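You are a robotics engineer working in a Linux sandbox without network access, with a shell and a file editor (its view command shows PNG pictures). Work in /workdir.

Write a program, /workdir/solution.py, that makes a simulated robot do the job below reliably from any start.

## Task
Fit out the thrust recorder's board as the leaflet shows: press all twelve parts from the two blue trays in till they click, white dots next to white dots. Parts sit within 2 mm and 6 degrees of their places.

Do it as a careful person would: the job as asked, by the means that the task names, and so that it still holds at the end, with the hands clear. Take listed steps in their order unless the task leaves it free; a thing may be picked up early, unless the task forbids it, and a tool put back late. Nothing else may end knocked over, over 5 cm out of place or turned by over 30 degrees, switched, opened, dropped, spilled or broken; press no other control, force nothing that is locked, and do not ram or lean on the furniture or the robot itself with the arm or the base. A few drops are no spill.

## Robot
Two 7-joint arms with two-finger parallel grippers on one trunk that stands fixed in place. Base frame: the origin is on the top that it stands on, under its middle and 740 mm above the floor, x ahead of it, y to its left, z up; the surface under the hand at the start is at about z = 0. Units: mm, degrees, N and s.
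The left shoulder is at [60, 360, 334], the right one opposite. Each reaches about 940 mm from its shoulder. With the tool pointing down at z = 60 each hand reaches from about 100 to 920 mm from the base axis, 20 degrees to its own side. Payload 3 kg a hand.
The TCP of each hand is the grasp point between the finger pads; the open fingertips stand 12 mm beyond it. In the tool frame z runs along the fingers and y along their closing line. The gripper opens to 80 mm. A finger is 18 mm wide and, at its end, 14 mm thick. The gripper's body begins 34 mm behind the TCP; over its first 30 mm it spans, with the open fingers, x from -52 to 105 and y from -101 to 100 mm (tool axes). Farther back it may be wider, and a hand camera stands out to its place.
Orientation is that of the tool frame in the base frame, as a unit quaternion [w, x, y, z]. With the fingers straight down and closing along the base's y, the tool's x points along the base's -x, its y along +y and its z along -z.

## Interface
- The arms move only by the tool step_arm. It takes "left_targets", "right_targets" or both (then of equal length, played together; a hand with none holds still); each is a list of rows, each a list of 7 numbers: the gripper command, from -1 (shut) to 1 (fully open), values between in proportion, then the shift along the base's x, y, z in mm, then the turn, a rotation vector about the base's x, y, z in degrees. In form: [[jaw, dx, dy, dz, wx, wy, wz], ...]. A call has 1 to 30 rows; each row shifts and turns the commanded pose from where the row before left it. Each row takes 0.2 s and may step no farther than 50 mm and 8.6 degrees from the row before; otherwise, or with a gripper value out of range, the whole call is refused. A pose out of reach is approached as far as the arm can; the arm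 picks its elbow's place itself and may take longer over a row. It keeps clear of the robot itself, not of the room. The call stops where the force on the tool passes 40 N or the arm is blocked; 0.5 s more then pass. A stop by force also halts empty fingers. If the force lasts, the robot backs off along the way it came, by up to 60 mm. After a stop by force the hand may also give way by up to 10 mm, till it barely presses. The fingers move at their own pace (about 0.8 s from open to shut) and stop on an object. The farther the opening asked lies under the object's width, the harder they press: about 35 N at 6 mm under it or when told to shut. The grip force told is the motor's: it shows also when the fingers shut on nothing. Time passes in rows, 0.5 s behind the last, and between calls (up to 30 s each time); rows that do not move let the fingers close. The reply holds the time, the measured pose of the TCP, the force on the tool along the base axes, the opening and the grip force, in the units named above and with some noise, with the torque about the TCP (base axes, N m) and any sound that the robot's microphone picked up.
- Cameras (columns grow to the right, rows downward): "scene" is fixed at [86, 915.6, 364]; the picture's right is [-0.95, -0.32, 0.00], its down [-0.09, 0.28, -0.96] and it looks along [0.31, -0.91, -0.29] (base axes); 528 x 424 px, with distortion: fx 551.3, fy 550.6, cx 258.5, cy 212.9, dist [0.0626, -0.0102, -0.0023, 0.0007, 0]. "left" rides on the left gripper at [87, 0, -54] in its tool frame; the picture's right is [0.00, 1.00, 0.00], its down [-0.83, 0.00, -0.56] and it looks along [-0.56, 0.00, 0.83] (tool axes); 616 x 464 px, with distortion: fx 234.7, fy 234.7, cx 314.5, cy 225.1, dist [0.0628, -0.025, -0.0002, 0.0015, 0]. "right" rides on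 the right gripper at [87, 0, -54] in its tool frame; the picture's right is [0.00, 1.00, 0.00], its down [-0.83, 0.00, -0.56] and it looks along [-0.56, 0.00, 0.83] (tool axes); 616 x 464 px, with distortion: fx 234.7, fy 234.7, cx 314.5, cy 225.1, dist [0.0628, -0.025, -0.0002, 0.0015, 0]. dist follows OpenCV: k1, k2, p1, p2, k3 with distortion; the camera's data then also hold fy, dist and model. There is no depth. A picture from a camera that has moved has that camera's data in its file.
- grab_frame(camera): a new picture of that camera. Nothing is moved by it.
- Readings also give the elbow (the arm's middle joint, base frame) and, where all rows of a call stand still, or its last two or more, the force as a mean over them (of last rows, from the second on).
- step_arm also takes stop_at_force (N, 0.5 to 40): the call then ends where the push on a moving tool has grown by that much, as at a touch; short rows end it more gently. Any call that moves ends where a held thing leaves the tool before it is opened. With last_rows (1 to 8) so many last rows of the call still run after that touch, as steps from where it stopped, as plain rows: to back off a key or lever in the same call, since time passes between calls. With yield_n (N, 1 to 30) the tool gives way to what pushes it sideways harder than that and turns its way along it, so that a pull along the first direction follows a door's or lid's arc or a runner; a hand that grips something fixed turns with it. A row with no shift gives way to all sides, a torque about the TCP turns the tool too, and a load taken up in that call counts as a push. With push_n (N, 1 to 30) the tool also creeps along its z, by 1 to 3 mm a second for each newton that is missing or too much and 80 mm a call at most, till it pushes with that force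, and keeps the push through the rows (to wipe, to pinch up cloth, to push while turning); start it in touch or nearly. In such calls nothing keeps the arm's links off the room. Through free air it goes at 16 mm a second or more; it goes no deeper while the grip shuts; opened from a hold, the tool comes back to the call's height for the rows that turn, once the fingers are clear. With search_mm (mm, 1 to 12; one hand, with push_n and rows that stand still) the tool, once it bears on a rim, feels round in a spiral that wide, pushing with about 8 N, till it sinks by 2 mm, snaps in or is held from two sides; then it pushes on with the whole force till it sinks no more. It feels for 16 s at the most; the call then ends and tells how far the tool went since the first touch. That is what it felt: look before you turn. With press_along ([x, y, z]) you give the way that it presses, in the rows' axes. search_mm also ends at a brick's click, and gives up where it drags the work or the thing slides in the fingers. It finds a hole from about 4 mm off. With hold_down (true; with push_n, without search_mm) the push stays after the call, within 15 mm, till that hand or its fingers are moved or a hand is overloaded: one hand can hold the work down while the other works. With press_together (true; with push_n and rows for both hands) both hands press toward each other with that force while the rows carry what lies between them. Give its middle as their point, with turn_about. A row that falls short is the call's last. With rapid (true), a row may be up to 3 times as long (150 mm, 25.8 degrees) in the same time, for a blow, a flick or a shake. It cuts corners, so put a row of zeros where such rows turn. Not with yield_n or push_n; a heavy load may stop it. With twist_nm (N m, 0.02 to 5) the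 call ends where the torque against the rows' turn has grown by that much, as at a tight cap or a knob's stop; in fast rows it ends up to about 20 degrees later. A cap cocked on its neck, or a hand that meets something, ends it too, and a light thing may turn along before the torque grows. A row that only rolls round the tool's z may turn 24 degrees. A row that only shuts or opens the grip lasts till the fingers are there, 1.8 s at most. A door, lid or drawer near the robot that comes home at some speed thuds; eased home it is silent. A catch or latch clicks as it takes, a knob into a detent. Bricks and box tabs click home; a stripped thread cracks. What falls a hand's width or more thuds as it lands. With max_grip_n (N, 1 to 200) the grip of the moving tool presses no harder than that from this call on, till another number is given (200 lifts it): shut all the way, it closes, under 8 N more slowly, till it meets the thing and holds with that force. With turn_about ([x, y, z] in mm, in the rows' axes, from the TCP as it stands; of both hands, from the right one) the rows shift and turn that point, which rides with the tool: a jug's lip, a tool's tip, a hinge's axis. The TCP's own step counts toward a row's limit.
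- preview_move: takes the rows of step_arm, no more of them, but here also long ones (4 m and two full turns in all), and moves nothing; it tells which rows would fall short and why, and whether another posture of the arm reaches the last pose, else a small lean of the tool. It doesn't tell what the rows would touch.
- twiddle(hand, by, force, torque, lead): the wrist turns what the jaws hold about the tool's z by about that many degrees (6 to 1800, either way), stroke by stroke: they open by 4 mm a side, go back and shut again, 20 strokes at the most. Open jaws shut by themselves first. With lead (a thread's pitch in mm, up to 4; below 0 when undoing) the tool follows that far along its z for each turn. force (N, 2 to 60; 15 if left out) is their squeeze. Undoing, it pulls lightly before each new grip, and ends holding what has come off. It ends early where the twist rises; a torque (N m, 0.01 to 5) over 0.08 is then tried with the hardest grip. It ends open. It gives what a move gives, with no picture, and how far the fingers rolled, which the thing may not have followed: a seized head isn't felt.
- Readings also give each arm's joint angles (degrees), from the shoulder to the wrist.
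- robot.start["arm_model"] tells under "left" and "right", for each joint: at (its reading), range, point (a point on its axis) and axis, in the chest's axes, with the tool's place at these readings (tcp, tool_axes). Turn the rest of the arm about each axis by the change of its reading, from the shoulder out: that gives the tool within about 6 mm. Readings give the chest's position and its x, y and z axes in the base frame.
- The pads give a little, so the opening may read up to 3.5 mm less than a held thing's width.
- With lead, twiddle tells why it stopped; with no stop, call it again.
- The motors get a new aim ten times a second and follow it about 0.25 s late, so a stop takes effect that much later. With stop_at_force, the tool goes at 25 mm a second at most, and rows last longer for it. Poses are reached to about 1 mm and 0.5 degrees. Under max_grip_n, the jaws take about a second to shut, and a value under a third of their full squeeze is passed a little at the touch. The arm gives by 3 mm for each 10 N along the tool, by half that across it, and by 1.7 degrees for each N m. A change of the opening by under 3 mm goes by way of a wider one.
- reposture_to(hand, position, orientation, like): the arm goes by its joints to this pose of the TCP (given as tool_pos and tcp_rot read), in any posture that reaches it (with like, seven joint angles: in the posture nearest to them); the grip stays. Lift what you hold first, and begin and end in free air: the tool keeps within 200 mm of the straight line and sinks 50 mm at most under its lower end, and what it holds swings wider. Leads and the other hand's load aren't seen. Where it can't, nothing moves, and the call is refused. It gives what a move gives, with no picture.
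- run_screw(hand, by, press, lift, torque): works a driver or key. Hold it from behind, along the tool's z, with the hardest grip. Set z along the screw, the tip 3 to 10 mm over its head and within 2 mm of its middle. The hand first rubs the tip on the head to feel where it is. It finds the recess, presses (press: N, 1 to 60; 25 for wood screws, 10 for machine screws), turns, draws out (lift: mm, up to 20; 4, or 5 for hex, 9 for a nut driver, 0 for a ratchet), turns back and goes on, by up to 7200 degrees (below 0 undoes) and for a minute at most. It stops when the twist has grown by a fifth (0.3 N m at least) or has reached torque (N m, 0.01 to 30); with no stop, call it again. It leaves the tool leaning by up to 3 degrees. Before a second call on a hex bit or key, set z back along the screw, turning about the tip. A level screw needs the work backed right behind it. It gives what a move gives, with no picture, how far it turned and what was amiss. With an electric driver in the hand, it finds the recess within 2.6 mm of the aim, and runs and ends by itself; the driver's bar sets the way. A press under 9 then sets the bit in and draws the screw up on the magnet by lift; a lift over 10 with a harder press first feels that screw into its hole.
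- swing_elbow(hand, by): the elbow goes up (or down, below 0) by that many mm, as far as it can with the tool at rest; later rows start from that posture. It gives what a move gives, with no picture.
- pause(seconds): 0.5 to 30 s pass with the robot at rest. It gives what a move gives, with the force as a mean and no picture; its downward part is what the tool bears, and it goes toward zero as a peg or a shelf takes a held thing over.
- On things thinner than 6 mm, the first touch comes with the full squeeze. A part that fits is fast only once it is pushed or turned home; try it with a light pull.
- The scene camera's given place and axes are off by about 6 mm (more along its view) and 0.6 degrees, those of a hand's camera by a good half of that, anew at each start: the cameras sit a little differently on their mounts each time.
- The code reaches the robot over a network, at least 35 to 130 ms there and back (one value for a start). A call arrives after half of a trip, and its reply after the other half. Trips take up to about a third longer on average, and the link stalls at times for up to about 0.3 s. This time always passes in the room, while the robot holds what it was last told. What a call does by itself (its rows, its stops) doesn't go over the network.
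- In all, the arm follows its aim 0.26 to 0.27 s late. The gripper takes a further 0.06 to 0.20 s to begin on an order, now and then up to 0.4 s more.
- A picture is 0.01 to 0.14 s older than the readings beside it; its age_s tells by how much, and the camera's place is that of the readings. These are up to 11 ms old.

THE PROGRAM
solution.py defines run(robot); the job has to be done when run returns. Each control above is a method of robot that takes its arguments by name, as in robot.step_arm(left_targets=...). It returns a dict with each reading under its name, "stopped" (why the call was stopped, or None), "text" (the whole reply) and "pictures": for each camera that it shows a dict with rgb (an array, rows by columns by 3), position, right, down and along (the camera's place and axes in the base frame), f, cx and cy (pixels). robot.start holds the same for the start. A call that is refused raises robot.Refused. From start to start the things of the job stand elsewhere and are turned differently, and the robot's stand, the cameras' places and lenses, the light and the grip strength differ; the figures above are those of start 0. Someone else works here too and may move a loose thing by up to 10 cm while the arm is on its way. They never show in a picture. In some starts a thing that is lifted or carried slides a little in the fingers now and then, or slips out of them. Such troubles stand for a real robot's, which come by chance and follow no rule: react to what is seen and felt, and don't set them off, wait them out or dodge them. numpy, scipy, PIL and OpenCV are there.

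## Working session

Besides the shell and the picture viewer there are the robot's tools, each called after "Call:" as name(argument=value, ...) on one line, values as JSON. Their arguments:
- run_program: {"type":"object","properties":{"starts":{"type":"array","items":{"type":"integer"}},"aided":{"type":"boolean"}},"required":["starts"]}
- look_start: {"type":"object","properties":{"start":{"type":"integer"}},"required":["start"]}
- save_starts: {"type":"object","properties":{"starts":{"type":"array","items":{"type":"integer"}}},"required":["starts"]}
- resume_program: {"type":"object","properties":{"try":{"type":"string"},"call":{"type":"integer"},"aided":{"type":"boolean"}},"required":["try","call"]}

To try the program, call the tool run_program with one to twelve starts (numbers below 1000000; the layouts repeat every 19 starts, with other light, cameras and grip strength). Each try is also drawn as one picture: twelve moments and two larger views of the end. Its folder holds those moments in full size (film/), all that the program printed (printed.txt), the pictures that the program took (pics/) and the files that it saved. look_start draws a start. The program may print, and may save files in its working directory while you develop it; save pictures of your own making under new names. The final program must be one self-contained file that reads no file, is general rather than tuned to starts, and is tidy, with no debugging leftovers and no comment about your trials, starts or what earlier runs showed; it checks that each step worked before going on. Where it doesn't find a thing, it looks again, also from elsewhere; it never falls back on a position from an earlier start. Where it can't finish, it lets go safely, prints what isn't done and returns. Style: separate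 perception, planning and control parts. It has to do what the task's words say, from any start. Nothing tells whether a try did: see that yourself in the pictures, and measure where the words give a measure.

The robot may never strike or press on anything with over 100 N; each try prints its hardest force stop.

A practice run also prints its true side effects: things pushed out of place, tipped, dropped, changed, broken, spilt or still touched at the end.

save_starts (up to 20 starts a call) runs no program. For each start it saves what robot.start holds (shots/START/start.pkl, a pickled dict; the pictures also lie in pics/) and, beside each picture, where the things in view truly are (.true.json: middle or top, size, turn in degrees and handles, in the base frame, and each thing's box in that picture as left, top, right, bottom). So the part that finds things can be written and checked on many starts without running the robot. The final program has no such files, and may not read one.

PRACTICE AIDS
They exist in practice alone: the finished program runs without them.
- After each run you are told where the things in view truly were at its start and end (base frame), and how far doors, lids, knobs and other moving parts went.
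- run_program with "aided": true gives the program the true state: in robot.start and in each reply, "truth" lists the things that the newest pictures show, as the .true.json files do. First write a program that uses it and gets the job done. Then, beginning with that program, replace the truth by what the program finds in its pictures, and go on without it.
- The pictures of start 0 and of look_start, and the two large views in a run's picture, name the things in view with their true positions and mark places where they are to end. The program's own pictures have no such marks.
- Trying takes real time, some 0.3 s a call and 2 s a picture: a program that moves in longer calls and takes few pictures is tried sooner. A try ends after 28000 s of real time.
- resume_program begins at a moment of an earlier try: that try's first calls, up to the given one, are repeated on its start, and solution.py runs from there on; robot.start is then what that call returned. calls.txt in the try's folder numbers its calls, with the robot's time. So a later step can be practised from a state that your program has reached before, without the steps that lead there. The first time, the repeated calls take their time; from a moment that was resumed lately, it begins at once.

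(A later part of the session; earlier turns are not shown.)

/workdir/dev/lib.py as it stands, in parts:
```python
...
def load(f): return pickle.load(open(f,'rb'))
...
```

```bash
cd /workdir; cat dev/x_common.py dev/x_1.py dev/lib.py; cat dev/lg.sh
```

```text
import pickle, time
np.set_printoptions(precision=2,suppress=True,linewidth=170)
LOG=open('log.txt','w')
def log(*a): print(*a,file=LOG,flush=True)
class Spy:
    def __init__(s,robot):
        s.r=robot; s.start=robot.start; s.Refused=robot.Refused; s.truth={}; s.pic=None; s.take(robot.start)
    def take(s,r):
        T={}
        for t in r.get('truth') or []: T.setdefault(t['name'],[]).append(t)
        for n,L in T.items():
            old=[o for o in s.truth.get(n,[]) if all(norm(np.subtract(o['centre'],t['centre']))>12 for t in L)]
            s.truth[n]=(L+old)[:2 if any(k in n for k in('amplifier','plug','tray')) else 1]
        s.now=r.get('truth')
    def __getattr__(s,n):
        def f(**k):
            r=getattr(s.r,n)(**k); s.take(r); s.reply=r
            if n=='grab_frame': s.pic=r['pictures'][k['camera']]
            return r
        return f
class X_:
    def __init__(s,robot):
        s.robot=Spy(robot); s.readings=dict(robot.start)
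        s.arms={h:Arm(s.robot,h,s.readings) for h in SHOULDERS}
    def room(s):
        t=s.robot.truth['thrust recorder leaflet'][0]; P=Pose([*t['centre'][:2],0],rot(Z*(t['yaw']+90)))
        lf=Boxes.between([0,-210,0],[200,210,310],6).at(P@Pose([-96.5,0,0],rot(Y*31)))
        return TABLE+ARM_FEET+lf+Boxes.between([[100,-900,0],[100,t['centre'][1]+465,0]],[[600,900,24],[600,900,72]])
    def go(s,h,poses,room=None):
        a=s.arms[h]; room=room or s.room(); free=lambda p:hand_boxes(a.opening).at(p).gap(room)>0
        for p in poses:
            if within_reach(h,p) and free(p):
                way=route(h,a.pose,p,free)
                if way and a.can_follow(way): a.follow(way,rest=2); return True
        return False
    def shot(s,h,name):
        a=s.arms[h]; v=a.look()
        pickle.dump({'pic':s.robot.pic,'truth':s.robot.now,'hand':h,'eye':(a.eye.p,a.eye.R),'mount':(a.mount.p,a.mount.R),'width':a.width,'tool':(a.pose.p,a.pose.R)},open(name+'.pkl','wb'))
        return v
    def begin(s):
        views=[]
        for h,a in s.arms.items():
            for i,p in enumerate(survey_poses(h)):
                a.follow(sweep(h,a.pose,p),rest=2); views.append(s.shot(h,f'survey_{h}_{i}'))
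            a.follow(sweep(h,a.pose,parking_pose(h)))
        l,board=max((search_board(v,()) for v in views[:2]+views[3:5]),key=first); log('board',l,board.p,heading(board.R[:,0]))
        s.board={}
        for h,a in s.arms.items():
            vs=[s.shot(h,f'cal_{h}_{i}') for i,ps in enumerate(calibration_poses(h,board)) if s.go(h,ps)]
            a.mount,s.board[h],r=calibrate(vs,board); log(h,len(vs),a.mount.p,rotvec(a.mount.R),s.board[h].p,rotvec(s.board[h].R),r)
            s.go(h,[parking_pose(h)])
        pickle.dump({h:(a.mount.p,a.mount.R,s.board[h].p,s.board[h].R) for h,a in s.arms.items()},open('mounts.pkl','wb'))
KN={'amplifier':AMPLIFIER,'current':CURRENT,'processor':PROCESSOR,'clock':CLOCK,'display':DISPLAY,'relay':RELAY,'buzzer':BUZZER,'terminal':PLUG,'fuse':FUSE,'menu':KNOB}
def status(a,tag,ref=None):
    r=a.readings; p=a.pose
    ex=[l for l in r['text'].split('\n') if any(k in l.lower() for k in('sound','click','heard','stopp','went','felt','sank'))]
    log(tag,'p',p.p-(0 if ref is None else ref),'F',a.force,'T',a.reading('torque'),'w',a.width,a.reading('gripper_force'),'STOP' if r['stopped'] else '',[e[:230] for e in ex if 'stopped in' not in e] or '')
def locate(x,h,name,j=0,tag=''):
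    a=x.arms[h]; n=[k for k in x.robot.truth if k.split()[1]==name][0]; kind=KN[name]
    t=sorted(x.robot.truth[n],key=lambda t:t['centre'][1])[j]; c=np.array(t['centre']); vs=[]
    for i,slant in enumerate((5,38)):
        assert x.go(h,close_poses(h,c,slant,a.pose)[:60]); vs.append(x.shot(h,f'{name}{j}{tag}_{i}'))
    t=min(x.robot.truth[n],key=lambda t:norm(t['centre']-c)); c=np.array(t['centre'])
    if t['tilt']<20:
        R=rot(Z*t['yaw']); pose=Pose(c-R@kind.shape.middle,R)
        pose=align([Patch(v,kind.shape,pose) for v in vs],pose,np.array([3,3,2,.1,.1,3]),COARSE_TO_FINE+FINE)
    else: pose=recognise(kind,vs,c,t['foot_top_z'][0])[0]
    log('located',name,pose(kind.shape.middle),t['centre'],heading(pose.R[:,0]),t['yaw'],'up',pose.R[:,2],pose.R[:,1])
    return kind,pose
def inhand(x,h,kind,grip,name,hidden=None):
    a=x.arms[h]; v=x.shot(h,name); pose=v.tool@grip
    w=copy.copy(v); w.clear=v.whole
    pose=align([Patch(w,kind.shape,pose,10,hidden)],pose,np.array([.3,1,.15,.3,1,.5]),COARSE_TO_FINE+FINE,v.tool.R)
    g=v.tool.inv()@pose; log('inhand',g.p,'diff',grip.twist_to(g)); pickle.dump((kind.name,pose.p,pose.R),open(name+'.fit','wb'))
    return v,pose,g
def pick(x,h,kind,pose,tool,width):
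    a=x.arms[h]; a.set_opening(width+10)
    assert x.go(h,[tool.shifted(-30*tool.R[:,2])]),'no way'
    a.follow([tool.shifted(-8*tool.R[:,2])],15); a.settle(tool.shifted(-4*tool.R[:,2]),5*Z); status(a,'above',tool.p)
    a.feel(Z*(tool.p-a.pose.p),4); status(a,'down',tool.p)
    a.set_opening(0); a.play(a.still(3)); status(a,'shut',tool.p); grip=a.pose.inv()@pose
    a.follow([a.pose.shifted(40*Z)],10,2); status(a,'lifted')
    return grip
def hover(x,h,kind,grip,sock,seated,tag,gap=3):
    a=x.arms[h]; board=x.board[h]; up=(SOCKET_Z if kind is not KNOB else SHAFT_Z)-kind.seat_z+gap
    assert x.go(h,[(board@sock.seat).shifted((up+15)*Z)@grip.inv()]),'no way'
    a.settle((board@sock.seat).shifted(up*Z)@grip.inv(),5*Z); a.play(a.still(1))
    v,pose,grip=inhand(x,h,kind,grip,tag); v.clear&=~grow(v.outline(kind.shape,pose),3)
    l,b=shift_board(v,board,seated); b,_=fit_board(v,b,seated); log('board',round(l,2),(board@sock.seat).twist_to(b@sock.seat))
    return b@sock.seat,grip,up

def probe(a,seat,grip,up,offs):
    out=[]
    for off in offs:
        goal=seat.shifted(seat.R@[*off,0])@grip.inv()
        a.settle(goal.shifted((up-1)*Z),4*Z,.3); e=(a.pose.p-(seat@grip.inv()).p)@seat.R
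        a.feel(-6*Z,5,1.); a.play(a.still(3)); e2=(a.pose.p-(seat@grip.inv()).p)@seat.R
        log('  probe',off,e[:2],'->',e2,'F',a.force@seat.R,'snap' if 'heard' in a.readings['text'] else '')
        a.play([[a.jaw,0,0,2.,0,0,0]]*3)
def push(a,goal,most=22):
    for k in range(30):
        a.play([[a.jaw,0,0,-1.2,0,0,0]]+a.still(2)); log('  step',a.pose.p-goal.p,a.force,[l for l in a.readings['text'].split('\n') if 'heard' in l] or '')
        if a.force[2]>most or a.readings['stopped'] or a.pose.p[2]<goal.p[2]-3: break

def seat_ok(x,h,sock,hold,spin=0):
    t=x.board[h]@sock.seat@Pose(R=rot(Z*spin))@hold.tool
    return within_reach(h,t) and hand_boxes(hold.opening).at(t.shifted(6*Z)).gap(x.room())>-4
def insert(x,h,kind,grip,sock,seated,name,offs):
    a=x.arms[h]
    seat,grip,up=hover(x,h,kind,grip,sock,seated,name+'_hover')
    probe(a,seat,grip,up,offs)
    goal=seat@grip.inv()
    a.settle(goal.shifted((up-1.5)*Z),4*Z,.3); push(a,goal)
    inhand(x,h,kind,grip,name+'_in')
    a.set_opening(a.width+9); status(a,'open',goal.p); a.follow([a.pose.shifted(30*Z)],10,2); x.shot(h,name+'_after')
    seated.append(sock)
OFFS=[(0,d) for d in (-2.1,-1.4,-.7,0,.7,1.4,2.1)]+[(d,0) for d in (-3,-1.5,1.5,3)]
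def run(robot):
    x=X_(robot); x.begin(); seated=[]
    for name,j,si,h in (('processor',0,5,'right'),('menu',0,11,'right')):
      try:
        a=x.arms[h]; sock=SOCKETS[si]; log('=====',name)
        kind,pose=locate(x,h,name,j)
        if kind is KNOB: pose=Pose(pose.p,rot(Z*heading(x.board[h].R[:,0])))
        hold=next(g for g in holds(kind,Z,(0,)) if within_reach(h,pose@g.tool) and seat_ok(x,h,sock,g) and abs(wrist_turn(h,pose@g.tool))<100)
        log('hold',hold.tool.p,hold.width)
        grip=pick(x,h,kind,pose,pose@hold.tool,hold.width)
        _,_,g2=inhand(x,h,kind,grip,name+'_held')
        insert(x,h,kind,grip,sock,seated,name,OFFS)
      except Exception as e: log('FAILED',repr(e)); a.set_opening(60); a.follow([a.pose.shifted(50*Z)])
    for name,j,si in (('terminal',0,9),('fuse',0,2)):
      try:
        A,B=x.arms['right'],x.arms['left']; sock=SOCKETS[si]; log('=====',name); x.go('left',[parking_pose('left')])
        kind,pose=locate(x,'right',name,j)
        giver,taker=next((g,t) for g,t in handover_holds(kind,upper_side(kind,pose)) if within_reach('right',pose@g.tool) and seat_ok(x,'left',sock,t))
        log('cost',giver.cost,giver.tool.p,taker.tool.p)
        grip=pick(x,'right',kind,pose,pose@giver.tool,giver.width)
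        _,_,grip=inhand(x,'right',kind,grip,name+'_held')
        st=next(m for m in meeting_poses('right',giver,taker) if within_reach('right',m@giver.tool) and within_reach('left',m@taker.tool))
        assert x.go('right',[st@giver.tool]); status(A,'A'); log(A.reading('joint angles'))
        B.set_opening(taker.opening+2); pose=A.pose@grip; t=pose@taker.tool; vs=[]
        assert x.go('left',[t@Pose([0,0,-110])])
        for i,d in enumerate(([-45,0,-70],[0,0,-22])):
            B.follow([t@Pose(d)],20,2); v=x.shot('left',f'{name}_meet{i}'); v.clear=v.whole; vs.append(v)
        p2=align([Patch(v,kind.shape,pose) for v in vs],pose,np.array([3,3,3,1,1,1.]),(3.,3.)+COARSE_TO_FINE+FINE); log('meet',pose.twist_to(p2),B.reading('joint angles'))
        for i in (0,1): pickle.dump((kind.name,p2.p,p2.R),open(f'{name}_meet{i}.fit','wb'))
        t=p2@taker.tool; back=-t.R[:,2]
        B.settle(t.shifted(8*back),5*back); B.feel(-back*((B.pose.p-t.p)@back),3); status(B,'B in',t.p)
        B.set_opening(0); B.play(B.still(3)); status(B,'B shut',t.p); status(A,'A'); grip=B.pose.inv()@p2
        A.set_opening(giver.opening+4); status(A,'A open'); status(B,'B',t.p); A.follow([A.pose@Pose([0,0,-70])],15)
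        x.go('right',[parking_pose('right')]); _,_,grip=inhand(x,'left',kind,grip,name+'_taken')
        insert(x,'left',kind,grip,sock,seated,name,OFFS)
      except Exception as e: log('FAILED',repr(e)); return
import glob,pickle,os,sys,time,json
for _f in sorted(glob.glob('/workdir/src/[a-y]_*.py')): exec(compile(open(_f).read(),_f,'exec'))
np.set_printoptions(precision=2,suppress=True,linewidth=170)
def load(f): return pickle.load(open(f,'rb'))
def tile(ims,cols,out='/workdir/dev/v.png'):
    h=max(i.shape[0] for i in ims); w=max(i.shape[1] for i in ims)
    ims=[cv2.copyMakeBorder(i,0,h-i.shape[0],0,w-i.shape[1],0) for i in ims]
    while len(ims)%cols: ims.append(ims[0]*0)
    cv2.imwrite(out,np.vstack([np.hstack(ims[i:i+cols]) for i in range(0,len(ims),cols)]))
def overlay(patch,pose,px=220,text='',lines=True):
    im=np.clip(patch.image[...,::-1]*255,0,255).astype(np.uint8)
    im=cv2.resize(im,None,fx=4,fy=4,interpolation=cv2.INTER_CUBIC)
    if lines and pose is not None:
        c=patch.draw(pose,4); e=(c!=np.roll(c,1,0))|(c!=np.roll(c,1,1)); im[e]=(255,0,255)
    s=px/max(im.shape[:2]); im=np.ascontiguousarray(cv2.resize(im,None,fx=s,fy=s,interpolation=cv2.INTER_AREA)[::-1,::-1])
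    cv2.putText(im,text,(2,11),0,.38,(255,255,255),1); return im
def mounts(run): return {h:(Pose(m[0],m[1]),Pose(m[2],m[3])) for h,m in load(f'{run}/mounts.pkl').items()}
def getview(f,mount=None):
    d=load(f); h=d['hand']
    v=View(d['pic'],mount or mounts(os.path.dirname(f))[h][0]); v.tool=v.told@Pose(*d['eye']).inv(); v.truth=d['truth']; v.hand=h; v.width=d['width']
    v.clear&=~grow(v.outline(Shape(finger_solids(d['width'])+HAND_SOLIDS[:1]),v.tool),4); return v
def u8(im): return np.ascontiguousarray(np.clip(im[...,::-1]*255,0,255).astype(np.uint8))
KN={'amplifier':AMPLIFIER,'current':CURRENT,'processor':PROCESSOR,'clock':CLOCK,'display':DISPLAY,'relay':RELAY,'buzzer':BUZZER,'terminal':PLUG,'fuse':FUSE,'menu':KNOB}
def fitfile(f):
    n,p,R=load(f); return [k for k in KINDS if k.name==n][0],Pose(p,R)
#!/bin/bash
cd /workdir; cut -c1-${2:-200} $(ls -d runs/*_start$1 | tail -1)/log.txt | sed 's/  */ /g; s/\[ /[/g'
```

View /workdir/start0/pics/000_scene.png

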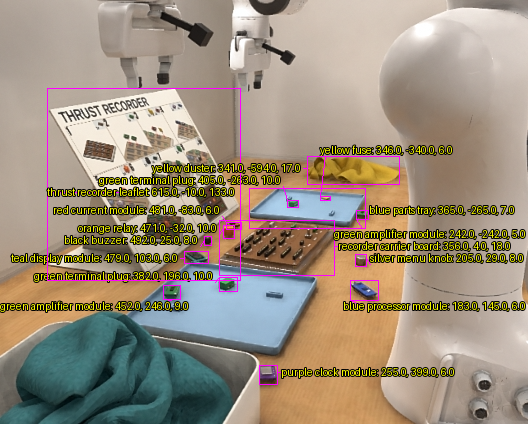

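```bash
cd /workdir; ls runs; cat dev/t_sur.py dev/t_rec.py; head -c 1500 dev/tab.txt; ls runs/013_start20 | head -30; sed -n 1,12p runs/013_start20/calls.txt
```

```text
002_start1
003_start0
004_start2
005_start1
006_start16
006_start4
007_start0
007_start4
008_start0
009_start0
010_start0
011_start0
012_start0
013_start20
013_start21
013_start22
013_start23
013_start27
013_start29
013_start33
013_start37
from lib import *
ims=[]
for run in ['../runs/007_start0','../runs/007_start4']+sorted(glob.glob('../runs/013_start[23]*')):
    if not os.path.exists(run+'/truth.pkl'): continue
    vs=[getview(f'{run}/survey_{h}_{i}.pkl') for h in('left','right') for i in range(3)]
    T={}
    for v in vs:
        for t in v.truth:
            L=T.setdefault(t['name'],[])
            if all(norm(np.subtract(o['centre'],t['centre']))>12 for o in L): L.append(t)
    board=mounts(run)['left'][1]; t0=time.time()
    o=Overview(vs,board); trays=o.find_trays(); lf=o.find_leaflet(); span=o.find_table()
    ex=grow(o.covered_by(BOARD_BASE,board,10)|o.covered_by(LEAFLET,lf@LEAFLET_LEAN,10),2)
    bulk,cl=o.find_clutter(ex|np.any([grow(o.footprint(TRAY,t),5) for t in trays],axis=0))
    F,taken=o.find_parts(np.where(ex|bulk,0,np.where(grow(cl,5),.2,1)),()); free=~(ex|taken)
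    H=[(t,h) for t in trays for h in o.find_holders(t,taken)]
    if 0: print(run[-2:],'t %.1f'%(time.time()-t0),'trays',[ (min((p.p-t['centre'] for n in T if 'tray' in n for t in T[n]),key=norm)[:2].round(1).tolist(),round((heading(p.R[:,0])+45)%90-45,1)) for p in trays],'leaf',(lf([96.5,0,0])-T['thrust recorder leaflet'][0]['centre'])[:2],heading(lf.R[:,0])-90-T['thrust recorder leaflet'][0]['yaw'],span)
    out=[]
    for kinds,L in F.items():
        P=[np.array(t['centre']) for n in T if KN.get(n.split()[1]) in kinds for t in T[n]]
        out.append(' '.join('%.1f%s'%(s,(lambda d:'(%d)'%round(d) if d<14 else '-')(min(norm((p-q)[:2]) for q in P))) for s,p in L))
    print('   ',' | '.join(out))
    im=u8(o.chart.lay_out(o.views,5)[0]); im[cl]=im[cl]//2+np.array([127,0,127],np.uint8); im[~free&~cl]//=2
    for t,(p,sz) in H: cv2.polylines(im,[np.int32(o.chart.pixels(p(rectangle([0,0,0],X*sz[0]/2,Y*sz[1]/2))).round())],True,(0,0,255))
    print('    ',[((p.p-t.p)[:2].round().astype(int).tolist(),sorted(sz.round().astype(int).tolist())) for t,(p,sz) in H])
    ims.append(cv2.resize(np.ascontiguousarray(im.transpose(1,0,2)[::-1,::-1]),None,fx=.6,fy=.6,interpolation=cv2.INTER_AREA))
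tile(ims,2)
from lib import *
from t_fit import closes
only=sys.argv[1:]
ims=[]; M={}
for run,nm,fs,vs,t in closes():
    if only and nm not in only: continue
    kind=KN[nm]; kinds={'amplifier':(AMPLIFIER,PLUG),'terminal':(AMPLIFIER,PLUG),'buzzer':(BUZZER,KNOB),'menu':(BUZZER,KNOB)}.get(nm,(kind,))
    board=mounts(os.path.dirname(fs[0]))[vs[0].hand][1]
    vs=[in_plain_light(v,v.outline(BOARD_BASE,board)) for v in vs]
    t0=time.time(); sc,k,pose=recognise(kinds,vs,np.array(t['centre'])+[3,-2,0],0.,[(DECK,board)]+[(s,board) for s in board_shapes(())])
    tr=sorted(recognise.tried,key=first,reverse=True); riv=[s for s,o,kk,p in tr if kk is not k or k.turn_between(p,pose)>30]
    e=pose(k.shape.middle)-t['centre']; dy=wrap(heading(pose.R[:,0])-t['yaw']); tl=angle_between(pose.R[:,2],Z)
    bad=k is not kind or norm(e)>3 or abs(tl-t['tilt'])>4 or (t['tilt']<20 and k is not KNOB and abs((dy+k.key/2)%k.key-k.key/2)>3)
    mar=1-riv[0]/tr[0][0] if riv else 9
    M.setdefault(nm,[]).append((round(mar,2),round(sc,1),round(lowest(k,pose),1)))
    if bad or mar<.03: print(run,nm,k is kind,e,round(dy),round(tl),t['tilt'],'sc %.2f margin %.3f low %.1f t %.1f'%(sc,mar,lowest(k,pose),time.time()-t0),'BAD' if bad else '')
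    if bad or mar<.03: ims+=[overlay(Patch(v,k.shape,pose),pose,150,run+nm) for v in vs]
if ims: tile(ims,10)
for n,L in M.items(): print(n,*[sorted(float(l[i]) for l in L) for i in (0,1)])
== start 0 L [546.2, 105.2, 309.3] R [552.2, -402.7, 261.8] scene [ 86.  915.6 364. ] (424, 528, 3) (464, 616, 3) 234.7 chest [-0.1, 0.0, 333.8]
    recorder carrier board     [356.0, 4.0, 18.0] [216.0, 146.0, 36.0] -94.0 0 [0.0, 36.0]
    blue processor module      [183.0, 145.0, 6.0] [44.0, 19.0, 13.0] 132.0 0 [0.0, 13.0]
    green amplifier module     [452.0, 246.0, 9.0] [30.0, 20.0, 11.0] -74.0 0 [4.0, 15.0]
    green amplifier module     [242.0, -242.0, 5.0] [30.0, 20.0, 11.0] -92.0 0 [0.0, 11.0]
    red current module         [481.0, -83.0, 6.0] [26.0, 18.0, 13.0] 45.0 0 [0.0, 13.0]
    purple clock module        [255.0, 399.0, 6.0] [24.0, 22.0, 13.0] 114.0 0 [0.0, 13.0]
    teal display module        [479.0, 103.0, 6.0] [42.0, 26.0, 11.0] -38.0 0 [0.0, 11.0]
    orange relay               [471.0, -32.0, 10.0] [19.0, 16.0, 20.0] -156.0 0 [0.0, 21.0]
    black buzzer               [492.0, 25.0, 8.0] [14.0, 14.0, 15.0] 59.0 0 [0.0, 15.0]
    yellow fuse                [346.0, -340.0, 6.0] [19.0, 5.0, 17.0] -39.0 87 [3.0, 9.0]
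    green terminal plug        [405.0, -263.0, 10.0] [21.0, 12.0, 20.0] -103.0 90 [4.0, 16.0]
    green terminal plug        [382.0, 196.0, 10.0] [21.0, 12.0, 20.0] 71.0 90 [4.0, 16.0]
    silver menu knob           [205.0, 29.0, 8.0] [18.0, 18.0, 15.0] 47.0 0 [0.0, 15.0]
    thrust recorder leaflet    [615.0, -10.0, 133.0] [420.0, 193.0, 265.0] -90.0 0 [0.0, 265.0]
    blue parts tray            [365.0, -265.0, 7.0] [220.0, 220.0, 14.0] -90.0 0 [0.0amplifier0_0.pkl
amplifier0_1.pkl
amplifier1_0.pkl
amplifier1_1.pkl
buzzer0_0.pkl
buzzer0_1.pkl
cal_left_0.pkl
cal_left_1.pkl
cal_left_2.pkl
cal_left_3.pkl
cal_left_4.pkl
cal_left_5.pkl
cal_right_0.pkl
cal_right_1.pkl
cal_right_2.pkl
cal_right_3.pkl
cal_right_4.pkl
cal_right_5.pkl
calls.txt
clock0_0.pkl
clock0_1.pkl
current0_0.pkl
current0_1.pkl
display0_0.pkl
film
film.png
fuse0_0.pkl
fuse0_1.pkl
log.txt
menu0_0.pkl
1 2.6 s step_arm
2 2.7 s grab_frame
3 4.8 s step_arm
4 4.8 s grab_frame
5 6.9 s step_arm
6 7.0 s grab_frame
7 9.0 s step_arm
8 11.6 s step_arm
9 11.7 s grab_frame
10 13.7 s step_arm
11 13.8 s grab_frame
12 15.9 s step_arm
```

```bash
cd /workdir; for r in 008 009 010 011 012; do echo == $r; grep -n "=====" runs/${r}_start0/log.txt | tr '\n' ' '; done; echo; f=$(grep -l "===== menu" runs/0*_start0/log.txt | tail -1); sed -n '/===== menu/,/===== term/p' $f | cut -c1-150 | sed 's/  */ /g; s/\[ /[/g' | head -50
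```

```text
== 008
4:===== processor (0, 0) 7:===== current (0, 1.3) 9:===== relay (1.3, 0) 66:===== menu (0, 0) == 009
== 010
== 011
4:===== processor == 012
4:===== processor 41:===== menu 83:===== terminal 
===== menu
located menu [205.76 29.29 8.85] [205.0, 29.0, 8.0] 45.22714059727796 47.0 up [-0. -0. 1.] [-0.71 0.7 -0. ]
hold [0. 0. 15.] 17.999999999999996
above p [0.52 -0.3 4. ] F [-0.5 -0.2 -0.6] T [0.02, 0.01, 0.02] w 28.0 0.0 
down p [0.32 0.6 0.9 ] F [0. -0.3 -0.2] T [0.02, 0.01, 0.06] w 28.0 0.1 
shut p [0.32 0.5 1. ] F [0.6 0.9 -0.4] T [0.01, 0.0, 0.01] w 16.2 35.4 
lifted p [206.8 28.4 56.6] F [-0.6 0.6 -0.4] T [-0.01, 0.0, -0.01] w 16.2 34.6 
inhand [2.65 0.25 16.32] diff [2.14 0.57 0.32 -0.48 -1.03 -1.04]
inhand [2.21 0.17 17.36] diff [1.7 0.49 1.36 -0.29 2. -0.38]
board 0.43 [0.2 0.39 0.31 -0.06 -0.03 -0.39]
 probe (0, -2.1) [0.43 -2.96] -> [0.67 -2.25 9.22] F [0.07 0.41 0.8 ] 
 probe (0, -1.4) [-0.07 -1.7 ] -> [0.13 -1.79 8.72] F [0.56 0.55 1.3 ] 
 probe (0, -0.7) [0.13 -0.48] -> [0.32 -0.47 6.71] F [-0.58 0.96 -0.5 ] 
 probe (0, 0) [-0.1 0. ] -> [0.12 -0.49 6.41] F [-0.72 0.24 -0.3 ] 
 probe (0, 0.7) [-0.05 0.61] -> [-0.28 0.79 8.81] F [-0.66 -0.55 0.9 ] 
 probe (0, 1.4) [-0.82 1.35] -> [-0.43 0.17 8.61] F [0.06 -0.69 1.9 ] 
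 probe (0, 2.1) [0.29 2.64] -> [0.08 1.42 9.11] F [0.14 -0.49 0.4 ] 
 probe (-3, 0) [-2.51 0.01] -> [-2.68 0.8 9.72] F [-0.24 0.48 0.2 ] 
 probe (-1.5, 0) [-1.7 -0.12] -> [-1.42 0.1 9.22] F [0.58 -0.96 1.1 ] 
 probe (1.5, 0) [0.7 -0.03] -> [0.64 0.56 8.51] F [-0.07 -0.31 0.5 ] 
 probe (3, 0) [2.92 -0.26] -> [3.07 -0.85 9.71] F [-0.4 0.07 1.4 ] 
 step [-0.01 0.73 10.71] [0. 1.3 -0.4] 
 step [0.19 0.73 9.61] [0.8 -0.8 0.5] 
 step [0.09 0.53 8.71] [-0.1 -0.6 0.9] 
 step [-0.01 0.33 7.11] [-0.4 -3.6 0.9] 
 step [-0.01 0.23 5.51] [-0.9 -3.8 1.4] 
 step [-0.21 0.23 5.31] [-1.2 -3.3 0.2] 
 step [0.39 0.03 3.31] [-2. -1.6 1.1] 
 step [0.19 0.33 2.21] [-0.4 -3.2 0.3] 
 step [0.49 0.33 1.01] [-2.5 -2. -0.5] 
 step [0.29 0.03 0.11] [-0.9 -1.4 0.1] 
 step [0.19 -0.27 -1.19] [-0.1 -1.7 2.7] ['heard: snap']
 step [0.19 -0.27 -1.19] [-2.8 -1.6 3.3] 
 step [0.29 -0.27 -1.19] [-4.3 -3.8 10.7] 
 step [0.29 -0.17 -1.29] [-4. -8. 14.2] 
 step [0.49 -0.07 -1.69] [-3.5 -7.2 18.8] 
 step [0.49 0.03 -1.99] [-1.9 -8.1 18.9] 
 step [0.79 0.33 -2.99] [-1.7 -7.7 20.4] 
 step [0.79 0.33 -3.09] [-2.4 -7.9 24.6] 
inhand [0.92 0.24 17.25] diff [-1.29 0.07 -0.11 -0.03 2.29 -0.87]
open p [0.99 0.33 -3.09] F [0.1 -0.7 0.3] T [-0.01, -0.01, -0.02] w 25.6 0.0 ['heard: pop']
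FAILED Setback('the right hand did not get where it was sent ([0.7 0.2 6.5 0. -0.1 -0.4])')
===== terminal
```

```bash
cd /workdir; cat dev/x_2.py; f=runs/012_start0/log.txt; cut -c1-150 $f | sed 's/  */ /g; s/\[ /[/g' | tail -42
```

```text
def pv(robot,a,way):
    way=way[::-1][::int(np.ceil(len(way)/28))][::-1]
    return robot.preview_move(**{a.name+'_targets':rows_along(a.pose,way,a.jaw,1e4,1e4)})['text']
def code(t): return '.' if 'every row' in t else 'b' if "robot's body" in t else 'a' if 'other arm' in t else 'j' if 'joint' in t else '?'
def run(robot):
    x=X_(robot); L,R=x.arms['left'],x.arms['right']
    for h,a in x.arms.items(): x.go(h,[parking_pose(h)],TABLE)
    S=np.array([330,0,230.])
    A=Pose(S,hand_turn(-90,45)); B=Pose(S,hand_turn(90,45))
    L.set_opening(21); R.set_opening(33)
    x.go('left',[A.shifted(-7*A.R[:,2]+3*A.R[:,0])],TABLE); status(L,'A'); log(L.reading('joint angles'))
    x.go('right',[B.shifted(-120*B.R[:,2])],TABLE); status(R,'B'); log(R.reading('joint angles'))
    log(pv(robot,R,[B.shifted(-d*B.R[:,2]) for d in (80,60,40,30,25,20,15)]))
    for d in (70,45):
        R.play(rows_along(R.pose,[B.shifted(-d*B.R[:,2])],R.jaw,10)+R.still(2)); status(R,'B%d'%d,B.shifted(-d*B.R[:,2]).p); x.shot('right','B%d'%d); x.shot('left','A%d'%d)
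    R.feel(35*B.R[:,2],4); status(R,'felt',S); log((R.pose.p-S)@B.R, R.readings['text'][:60]); status(L,'A'); x.shot('right','Bt'); x.shot('left','At'); robot.grab_frame(camera='scene')
    R.follow([B.shifted(-120*B.R[:,2])]); 
    for h,a in x.arms.items(): x.go(h,[parking_pose(h)],TABLE)
    L.set_opening(34); x.go('left',[Pose([380,150,160],DOWN)],TABLE)
    for park in (Pose([430,-396,470],DOWN),Pose([400,-420,640],DOWN),Pose([330,-600,560],hand_turn(-45)),Pose([620,-480,520],DOWN)):
        log(park.p,x.go('right',[park],TABLE),R.reading('elbow'))
        for p in ((160,-285),(180,-240),(200,-267),(180,-341),(207,-374),(238,-359),(255,-400),(268,-440)):
            p=np.array([*p,20.]); c=''
            for w in range(-150,151,30):
                g=Pose(p,hand_turn(bearing('left',p)+WRIST_MIDDLE['left']+w)); m=Pose([330,p[1],110],g.R)
                c+=code(pv(robot,L,sweep('left',L.pose,m,60)+[g.at_height(60),g]))
            log('  ',p,c)
    x.go('left',[parking_pose('left')],TABLE); R.set_opening(34); x.go('right',[Pose([400,-360,160],DOWN)],TABLE)
    for p in ((160,-285),(180,-240),(200,-267),(180,-341),(207,-374),(238,-359),(255,-400),(268,-440)):
        p=np.array([*p,20.]); row=[]
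        for tilt in (15,25,35,45):
            c=''
            for dy in (-40,-20,0,20,40):
                g=Pose(p,hand_turn(bearing('right',p)+dy,-tilt)); c+=code(pv(robot,R,sweep('right',R.pose,g.shifted(-80*g.R[:,2]),60)+[g]))
            row.append(c)
        log('own',p,round(norm(p[:2]-SHOULDERS['right'][:2])),*row)
shut p [0.09 -0.22 0.04] F [-0.2 0.2 0.3] T [0.02, -0.02, -0.01] w 20.0 35.2 
lifted p [412.4 -263.9 56.7] F [-0.5 -0.5 -0.2] T [-0.03, 0.0, -0.02] w 20.0 34.9 
inhand [1.93 0.17 6.82] diff [-0.42 0.36 -0.12 -0.15 1.17 -0.07]
A p [399.7 -3. 156.7] F [-0.2 0.8 -0.8] T [0.04, -0.03, -0.03] w 20.0 35.5 
[-41.5, 43.6, 81.3, 152.4, 32.1, -6.6, -95.9]
meet [-0.36 -1.46 -0.65 1.62 -0.12 0.84] [124.7, -42.3, -93.4, 157.7, 9.8, -1.5, -77.7]
B in p [0.89 -0.42 -0.34] F [0. 0.4 0.8] T [-0.01, -0.01, -0.01] w 31.8 0.0 
B shut p [0.79 -0.32 -0.24] F [0.2 0.5 0.5] T [0.01, 0.0, 0.02] w 20.1 35.3 
A p [399.9 -3.2 156.6] F [0.4 -0.1 -0.2] T [0.03, -0.01, 0.0] w 20.0 34.4 
A open p [399.8 -3.2 156.5] F [0.3 0. -1.1] T [0.01, 0.02, 0.02] w 33.1 0.0 
B p [0.89 -0.42 -0.24] F [-0.1 0.4 -0.2] T [0.02, -0.01, -0.01] w 20.1 34.8 
inhand [-0.1 -0.77 25.31] diff [-0.34 0.13 0.72 0.38 1.58 -0.21]
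inhand [0.1 -0.75 25.23] diff [0.2 0.02 -0.08 -0.02 -0.33 0.27]
board 0.59 [0.42 -0.02 0.03 0.19 0.02 -0.31]
 probe (0, -2.1) [-0.22 -2.15] -> [0.23 -2.61 1.64] F [-0.41 0.17 -0.7 ] 
 probe (0, -1.4) [0.54 -1.59] -> [-0.25 -1.65 2.04] F [-0.33 -0.83 -0.4 ] 
 probe (0, -0.7) [0.5 -1.09] -> [0.32 -1.2 4.04] F [0.01 -0.1 0.9 ] 
 probe (0, 0) [-0.26 -0.35] -> [0.26 0.8 2.94] F [1.55 0.73 0.2 ] 
 probe (0, 0.7) [1.18 0.47] -> [0.97 0.66 3.44] F [-0.18 -0.22 -0.3 ] 
 probe (0, 1.4) [0.05 0.78] -> [0.46 0.72 3.64] F [1.22 -2.71 0.3 ] 
 probe (0, 2.1) [-0.27 2.26] -> [0.83 1.15 3.54] F [-0.03 -0.9 -0.6 ] 
 probe (-3, 0) [-2.93 0.34] -> [-2.9 0.14 4.13] F [-0.04 0.5 1.1 ] 
 probe (-1.5, 0) [-1.85 -0.58] -> [-1.24 0.68 3.53] F [2.99 2.75 0.41] 
 probe (1.5, 0) [2.05 -0.46] -> [1.88 -0.67 4.34] F [-0.51 0.06 0.8 ] 
 probe (3, 0) [3.48 0.56] -> [3.58 0.67 4.25] F [-0.21 0.08 0.2 ] 
 step [0.48 -0.53 5.94] [2.8 -0.4 0.5] 
 step [0.18 0.07 4.54] [4.9 0. 1.4] 
 step [0.18 -0.13 4.34] [2.9 0.4 1.6] 
 step [0.48 -0.23 3.74] [3.6 0.1 2.9] 
 step [0.38 -0.83 3.04] [3.2 1.4 6.4] 
 step [0.38 -0.73 2.84] [4.4 0.3 5.6] 
 step [0.38 -0.83 2.54] [2.5 3.5 8.8] 
 step [0.48 -0.73 1.84] [0.6 4.2 12.2] 
 step [0.58 -0.13 0.04] [2.7 3.1 8.4] ['heard: snap']
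 step [0.88 -0.03 -0.86] [2.3 2.6 10. ] 
 step [0.88 -0.13 -0.86] [2.4 4.5 11.8] 
 step [0.88 -0.13 -0.96] [2.7 4.2 15.2] 
 step [0.88 -0.13 -0.96] [1.4 6. 18.4] 
 step [0.88 -0.13 -1.06] [2.1 8.2 22.2] 
inhand [-0.07 -0.69 25.1 ] diff [-0.16 0.05 -0.13 -0.14 -0.76 0.1 ]
open p [0.78 0.07 -0.76] F [-0.5 0.3 -0.1] T [-0.02, 0.04, -0.01] w 29.2 0.0 
FAILED Setback('the left hand did not get where it was sent ([1.2 0.4 9. 0. 0. 0. ])')
```

```bash
cd /workdir; ls runs/013_start20/pics | head -8; ls runs/013_start20/pics | wc -l; grep grab runs/013_start20/calls.txt | head -4; cat runs/013_start20/pics/$(ls runs/013_start20/pics | sed -n 1p) | head -c 600; du -sh runs; df -h /workdir | tail -1; grep -rh "every row\|fall short\|falls short" runs/*/log.txt | head -3 | cut -c1-400; python3 - <<'E'
import pickle
d=pickle.load(open('/workdir/runs/013_start20/fuse0_0.pkl','rb')); print(d['pic'].keys(), d['truth'][0])
E
```

```text
000_left.json
000_left.png
000_right.json
000_right.png
000_scene.json
000_scene.png
002_left.json
002_left.png
96
2 2.7 s grab_frame
4 4.8 s grab_frame
6 7.0 s grab_frame
9 11.7 s grab_frame
{"position": [470.6, 51.7, 323.9], "right": [0.0001, 1.0, -0.0013], "down": [0.8262, 0.0006, 0.5634], "along": [0.5634, -0.0011, -0.8262], "f": 234.7, "cx": 314.5, "cy": 225.1, "fy": 234.7, "dist": [0.0628, -0.025, -0.0002, 0.0015, 0], "model": "radial", "age_s": 0.065}845M	runs
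/dev/vda        252G  2.3G   79G   3% /
. every row is in reach
? left hand would fall short: row 9 (row 9: the arm is stretched; short by 12.0 mm and 0.0 degrees; no clear posture reaches the last pose from here; it does with the tool turned by [-25.0, -17.0, 0.0] degrees about the base axes)
j left hand would fall short: row 20 (row 20: joint 3, 7 at its end (1 is at the shoulder); short by 13.0 mm and 0.0 degrees; another posture of the arm reaches the last pose)
dict_keys(['position', 'right', 'down', 'along', 'f', 'cx', 'cy', 'fy', 'dist', 'model', 'age_s', 'rgb']) {'name': 'recorder carrier board', 'centre': [338.0, -80.0, 18.0], 'size': [216.0, 146.0, 36.0], 'yaw': -3.0, 'tilt': 0, 'foot_top_z': [0.0, 36.0]}
```

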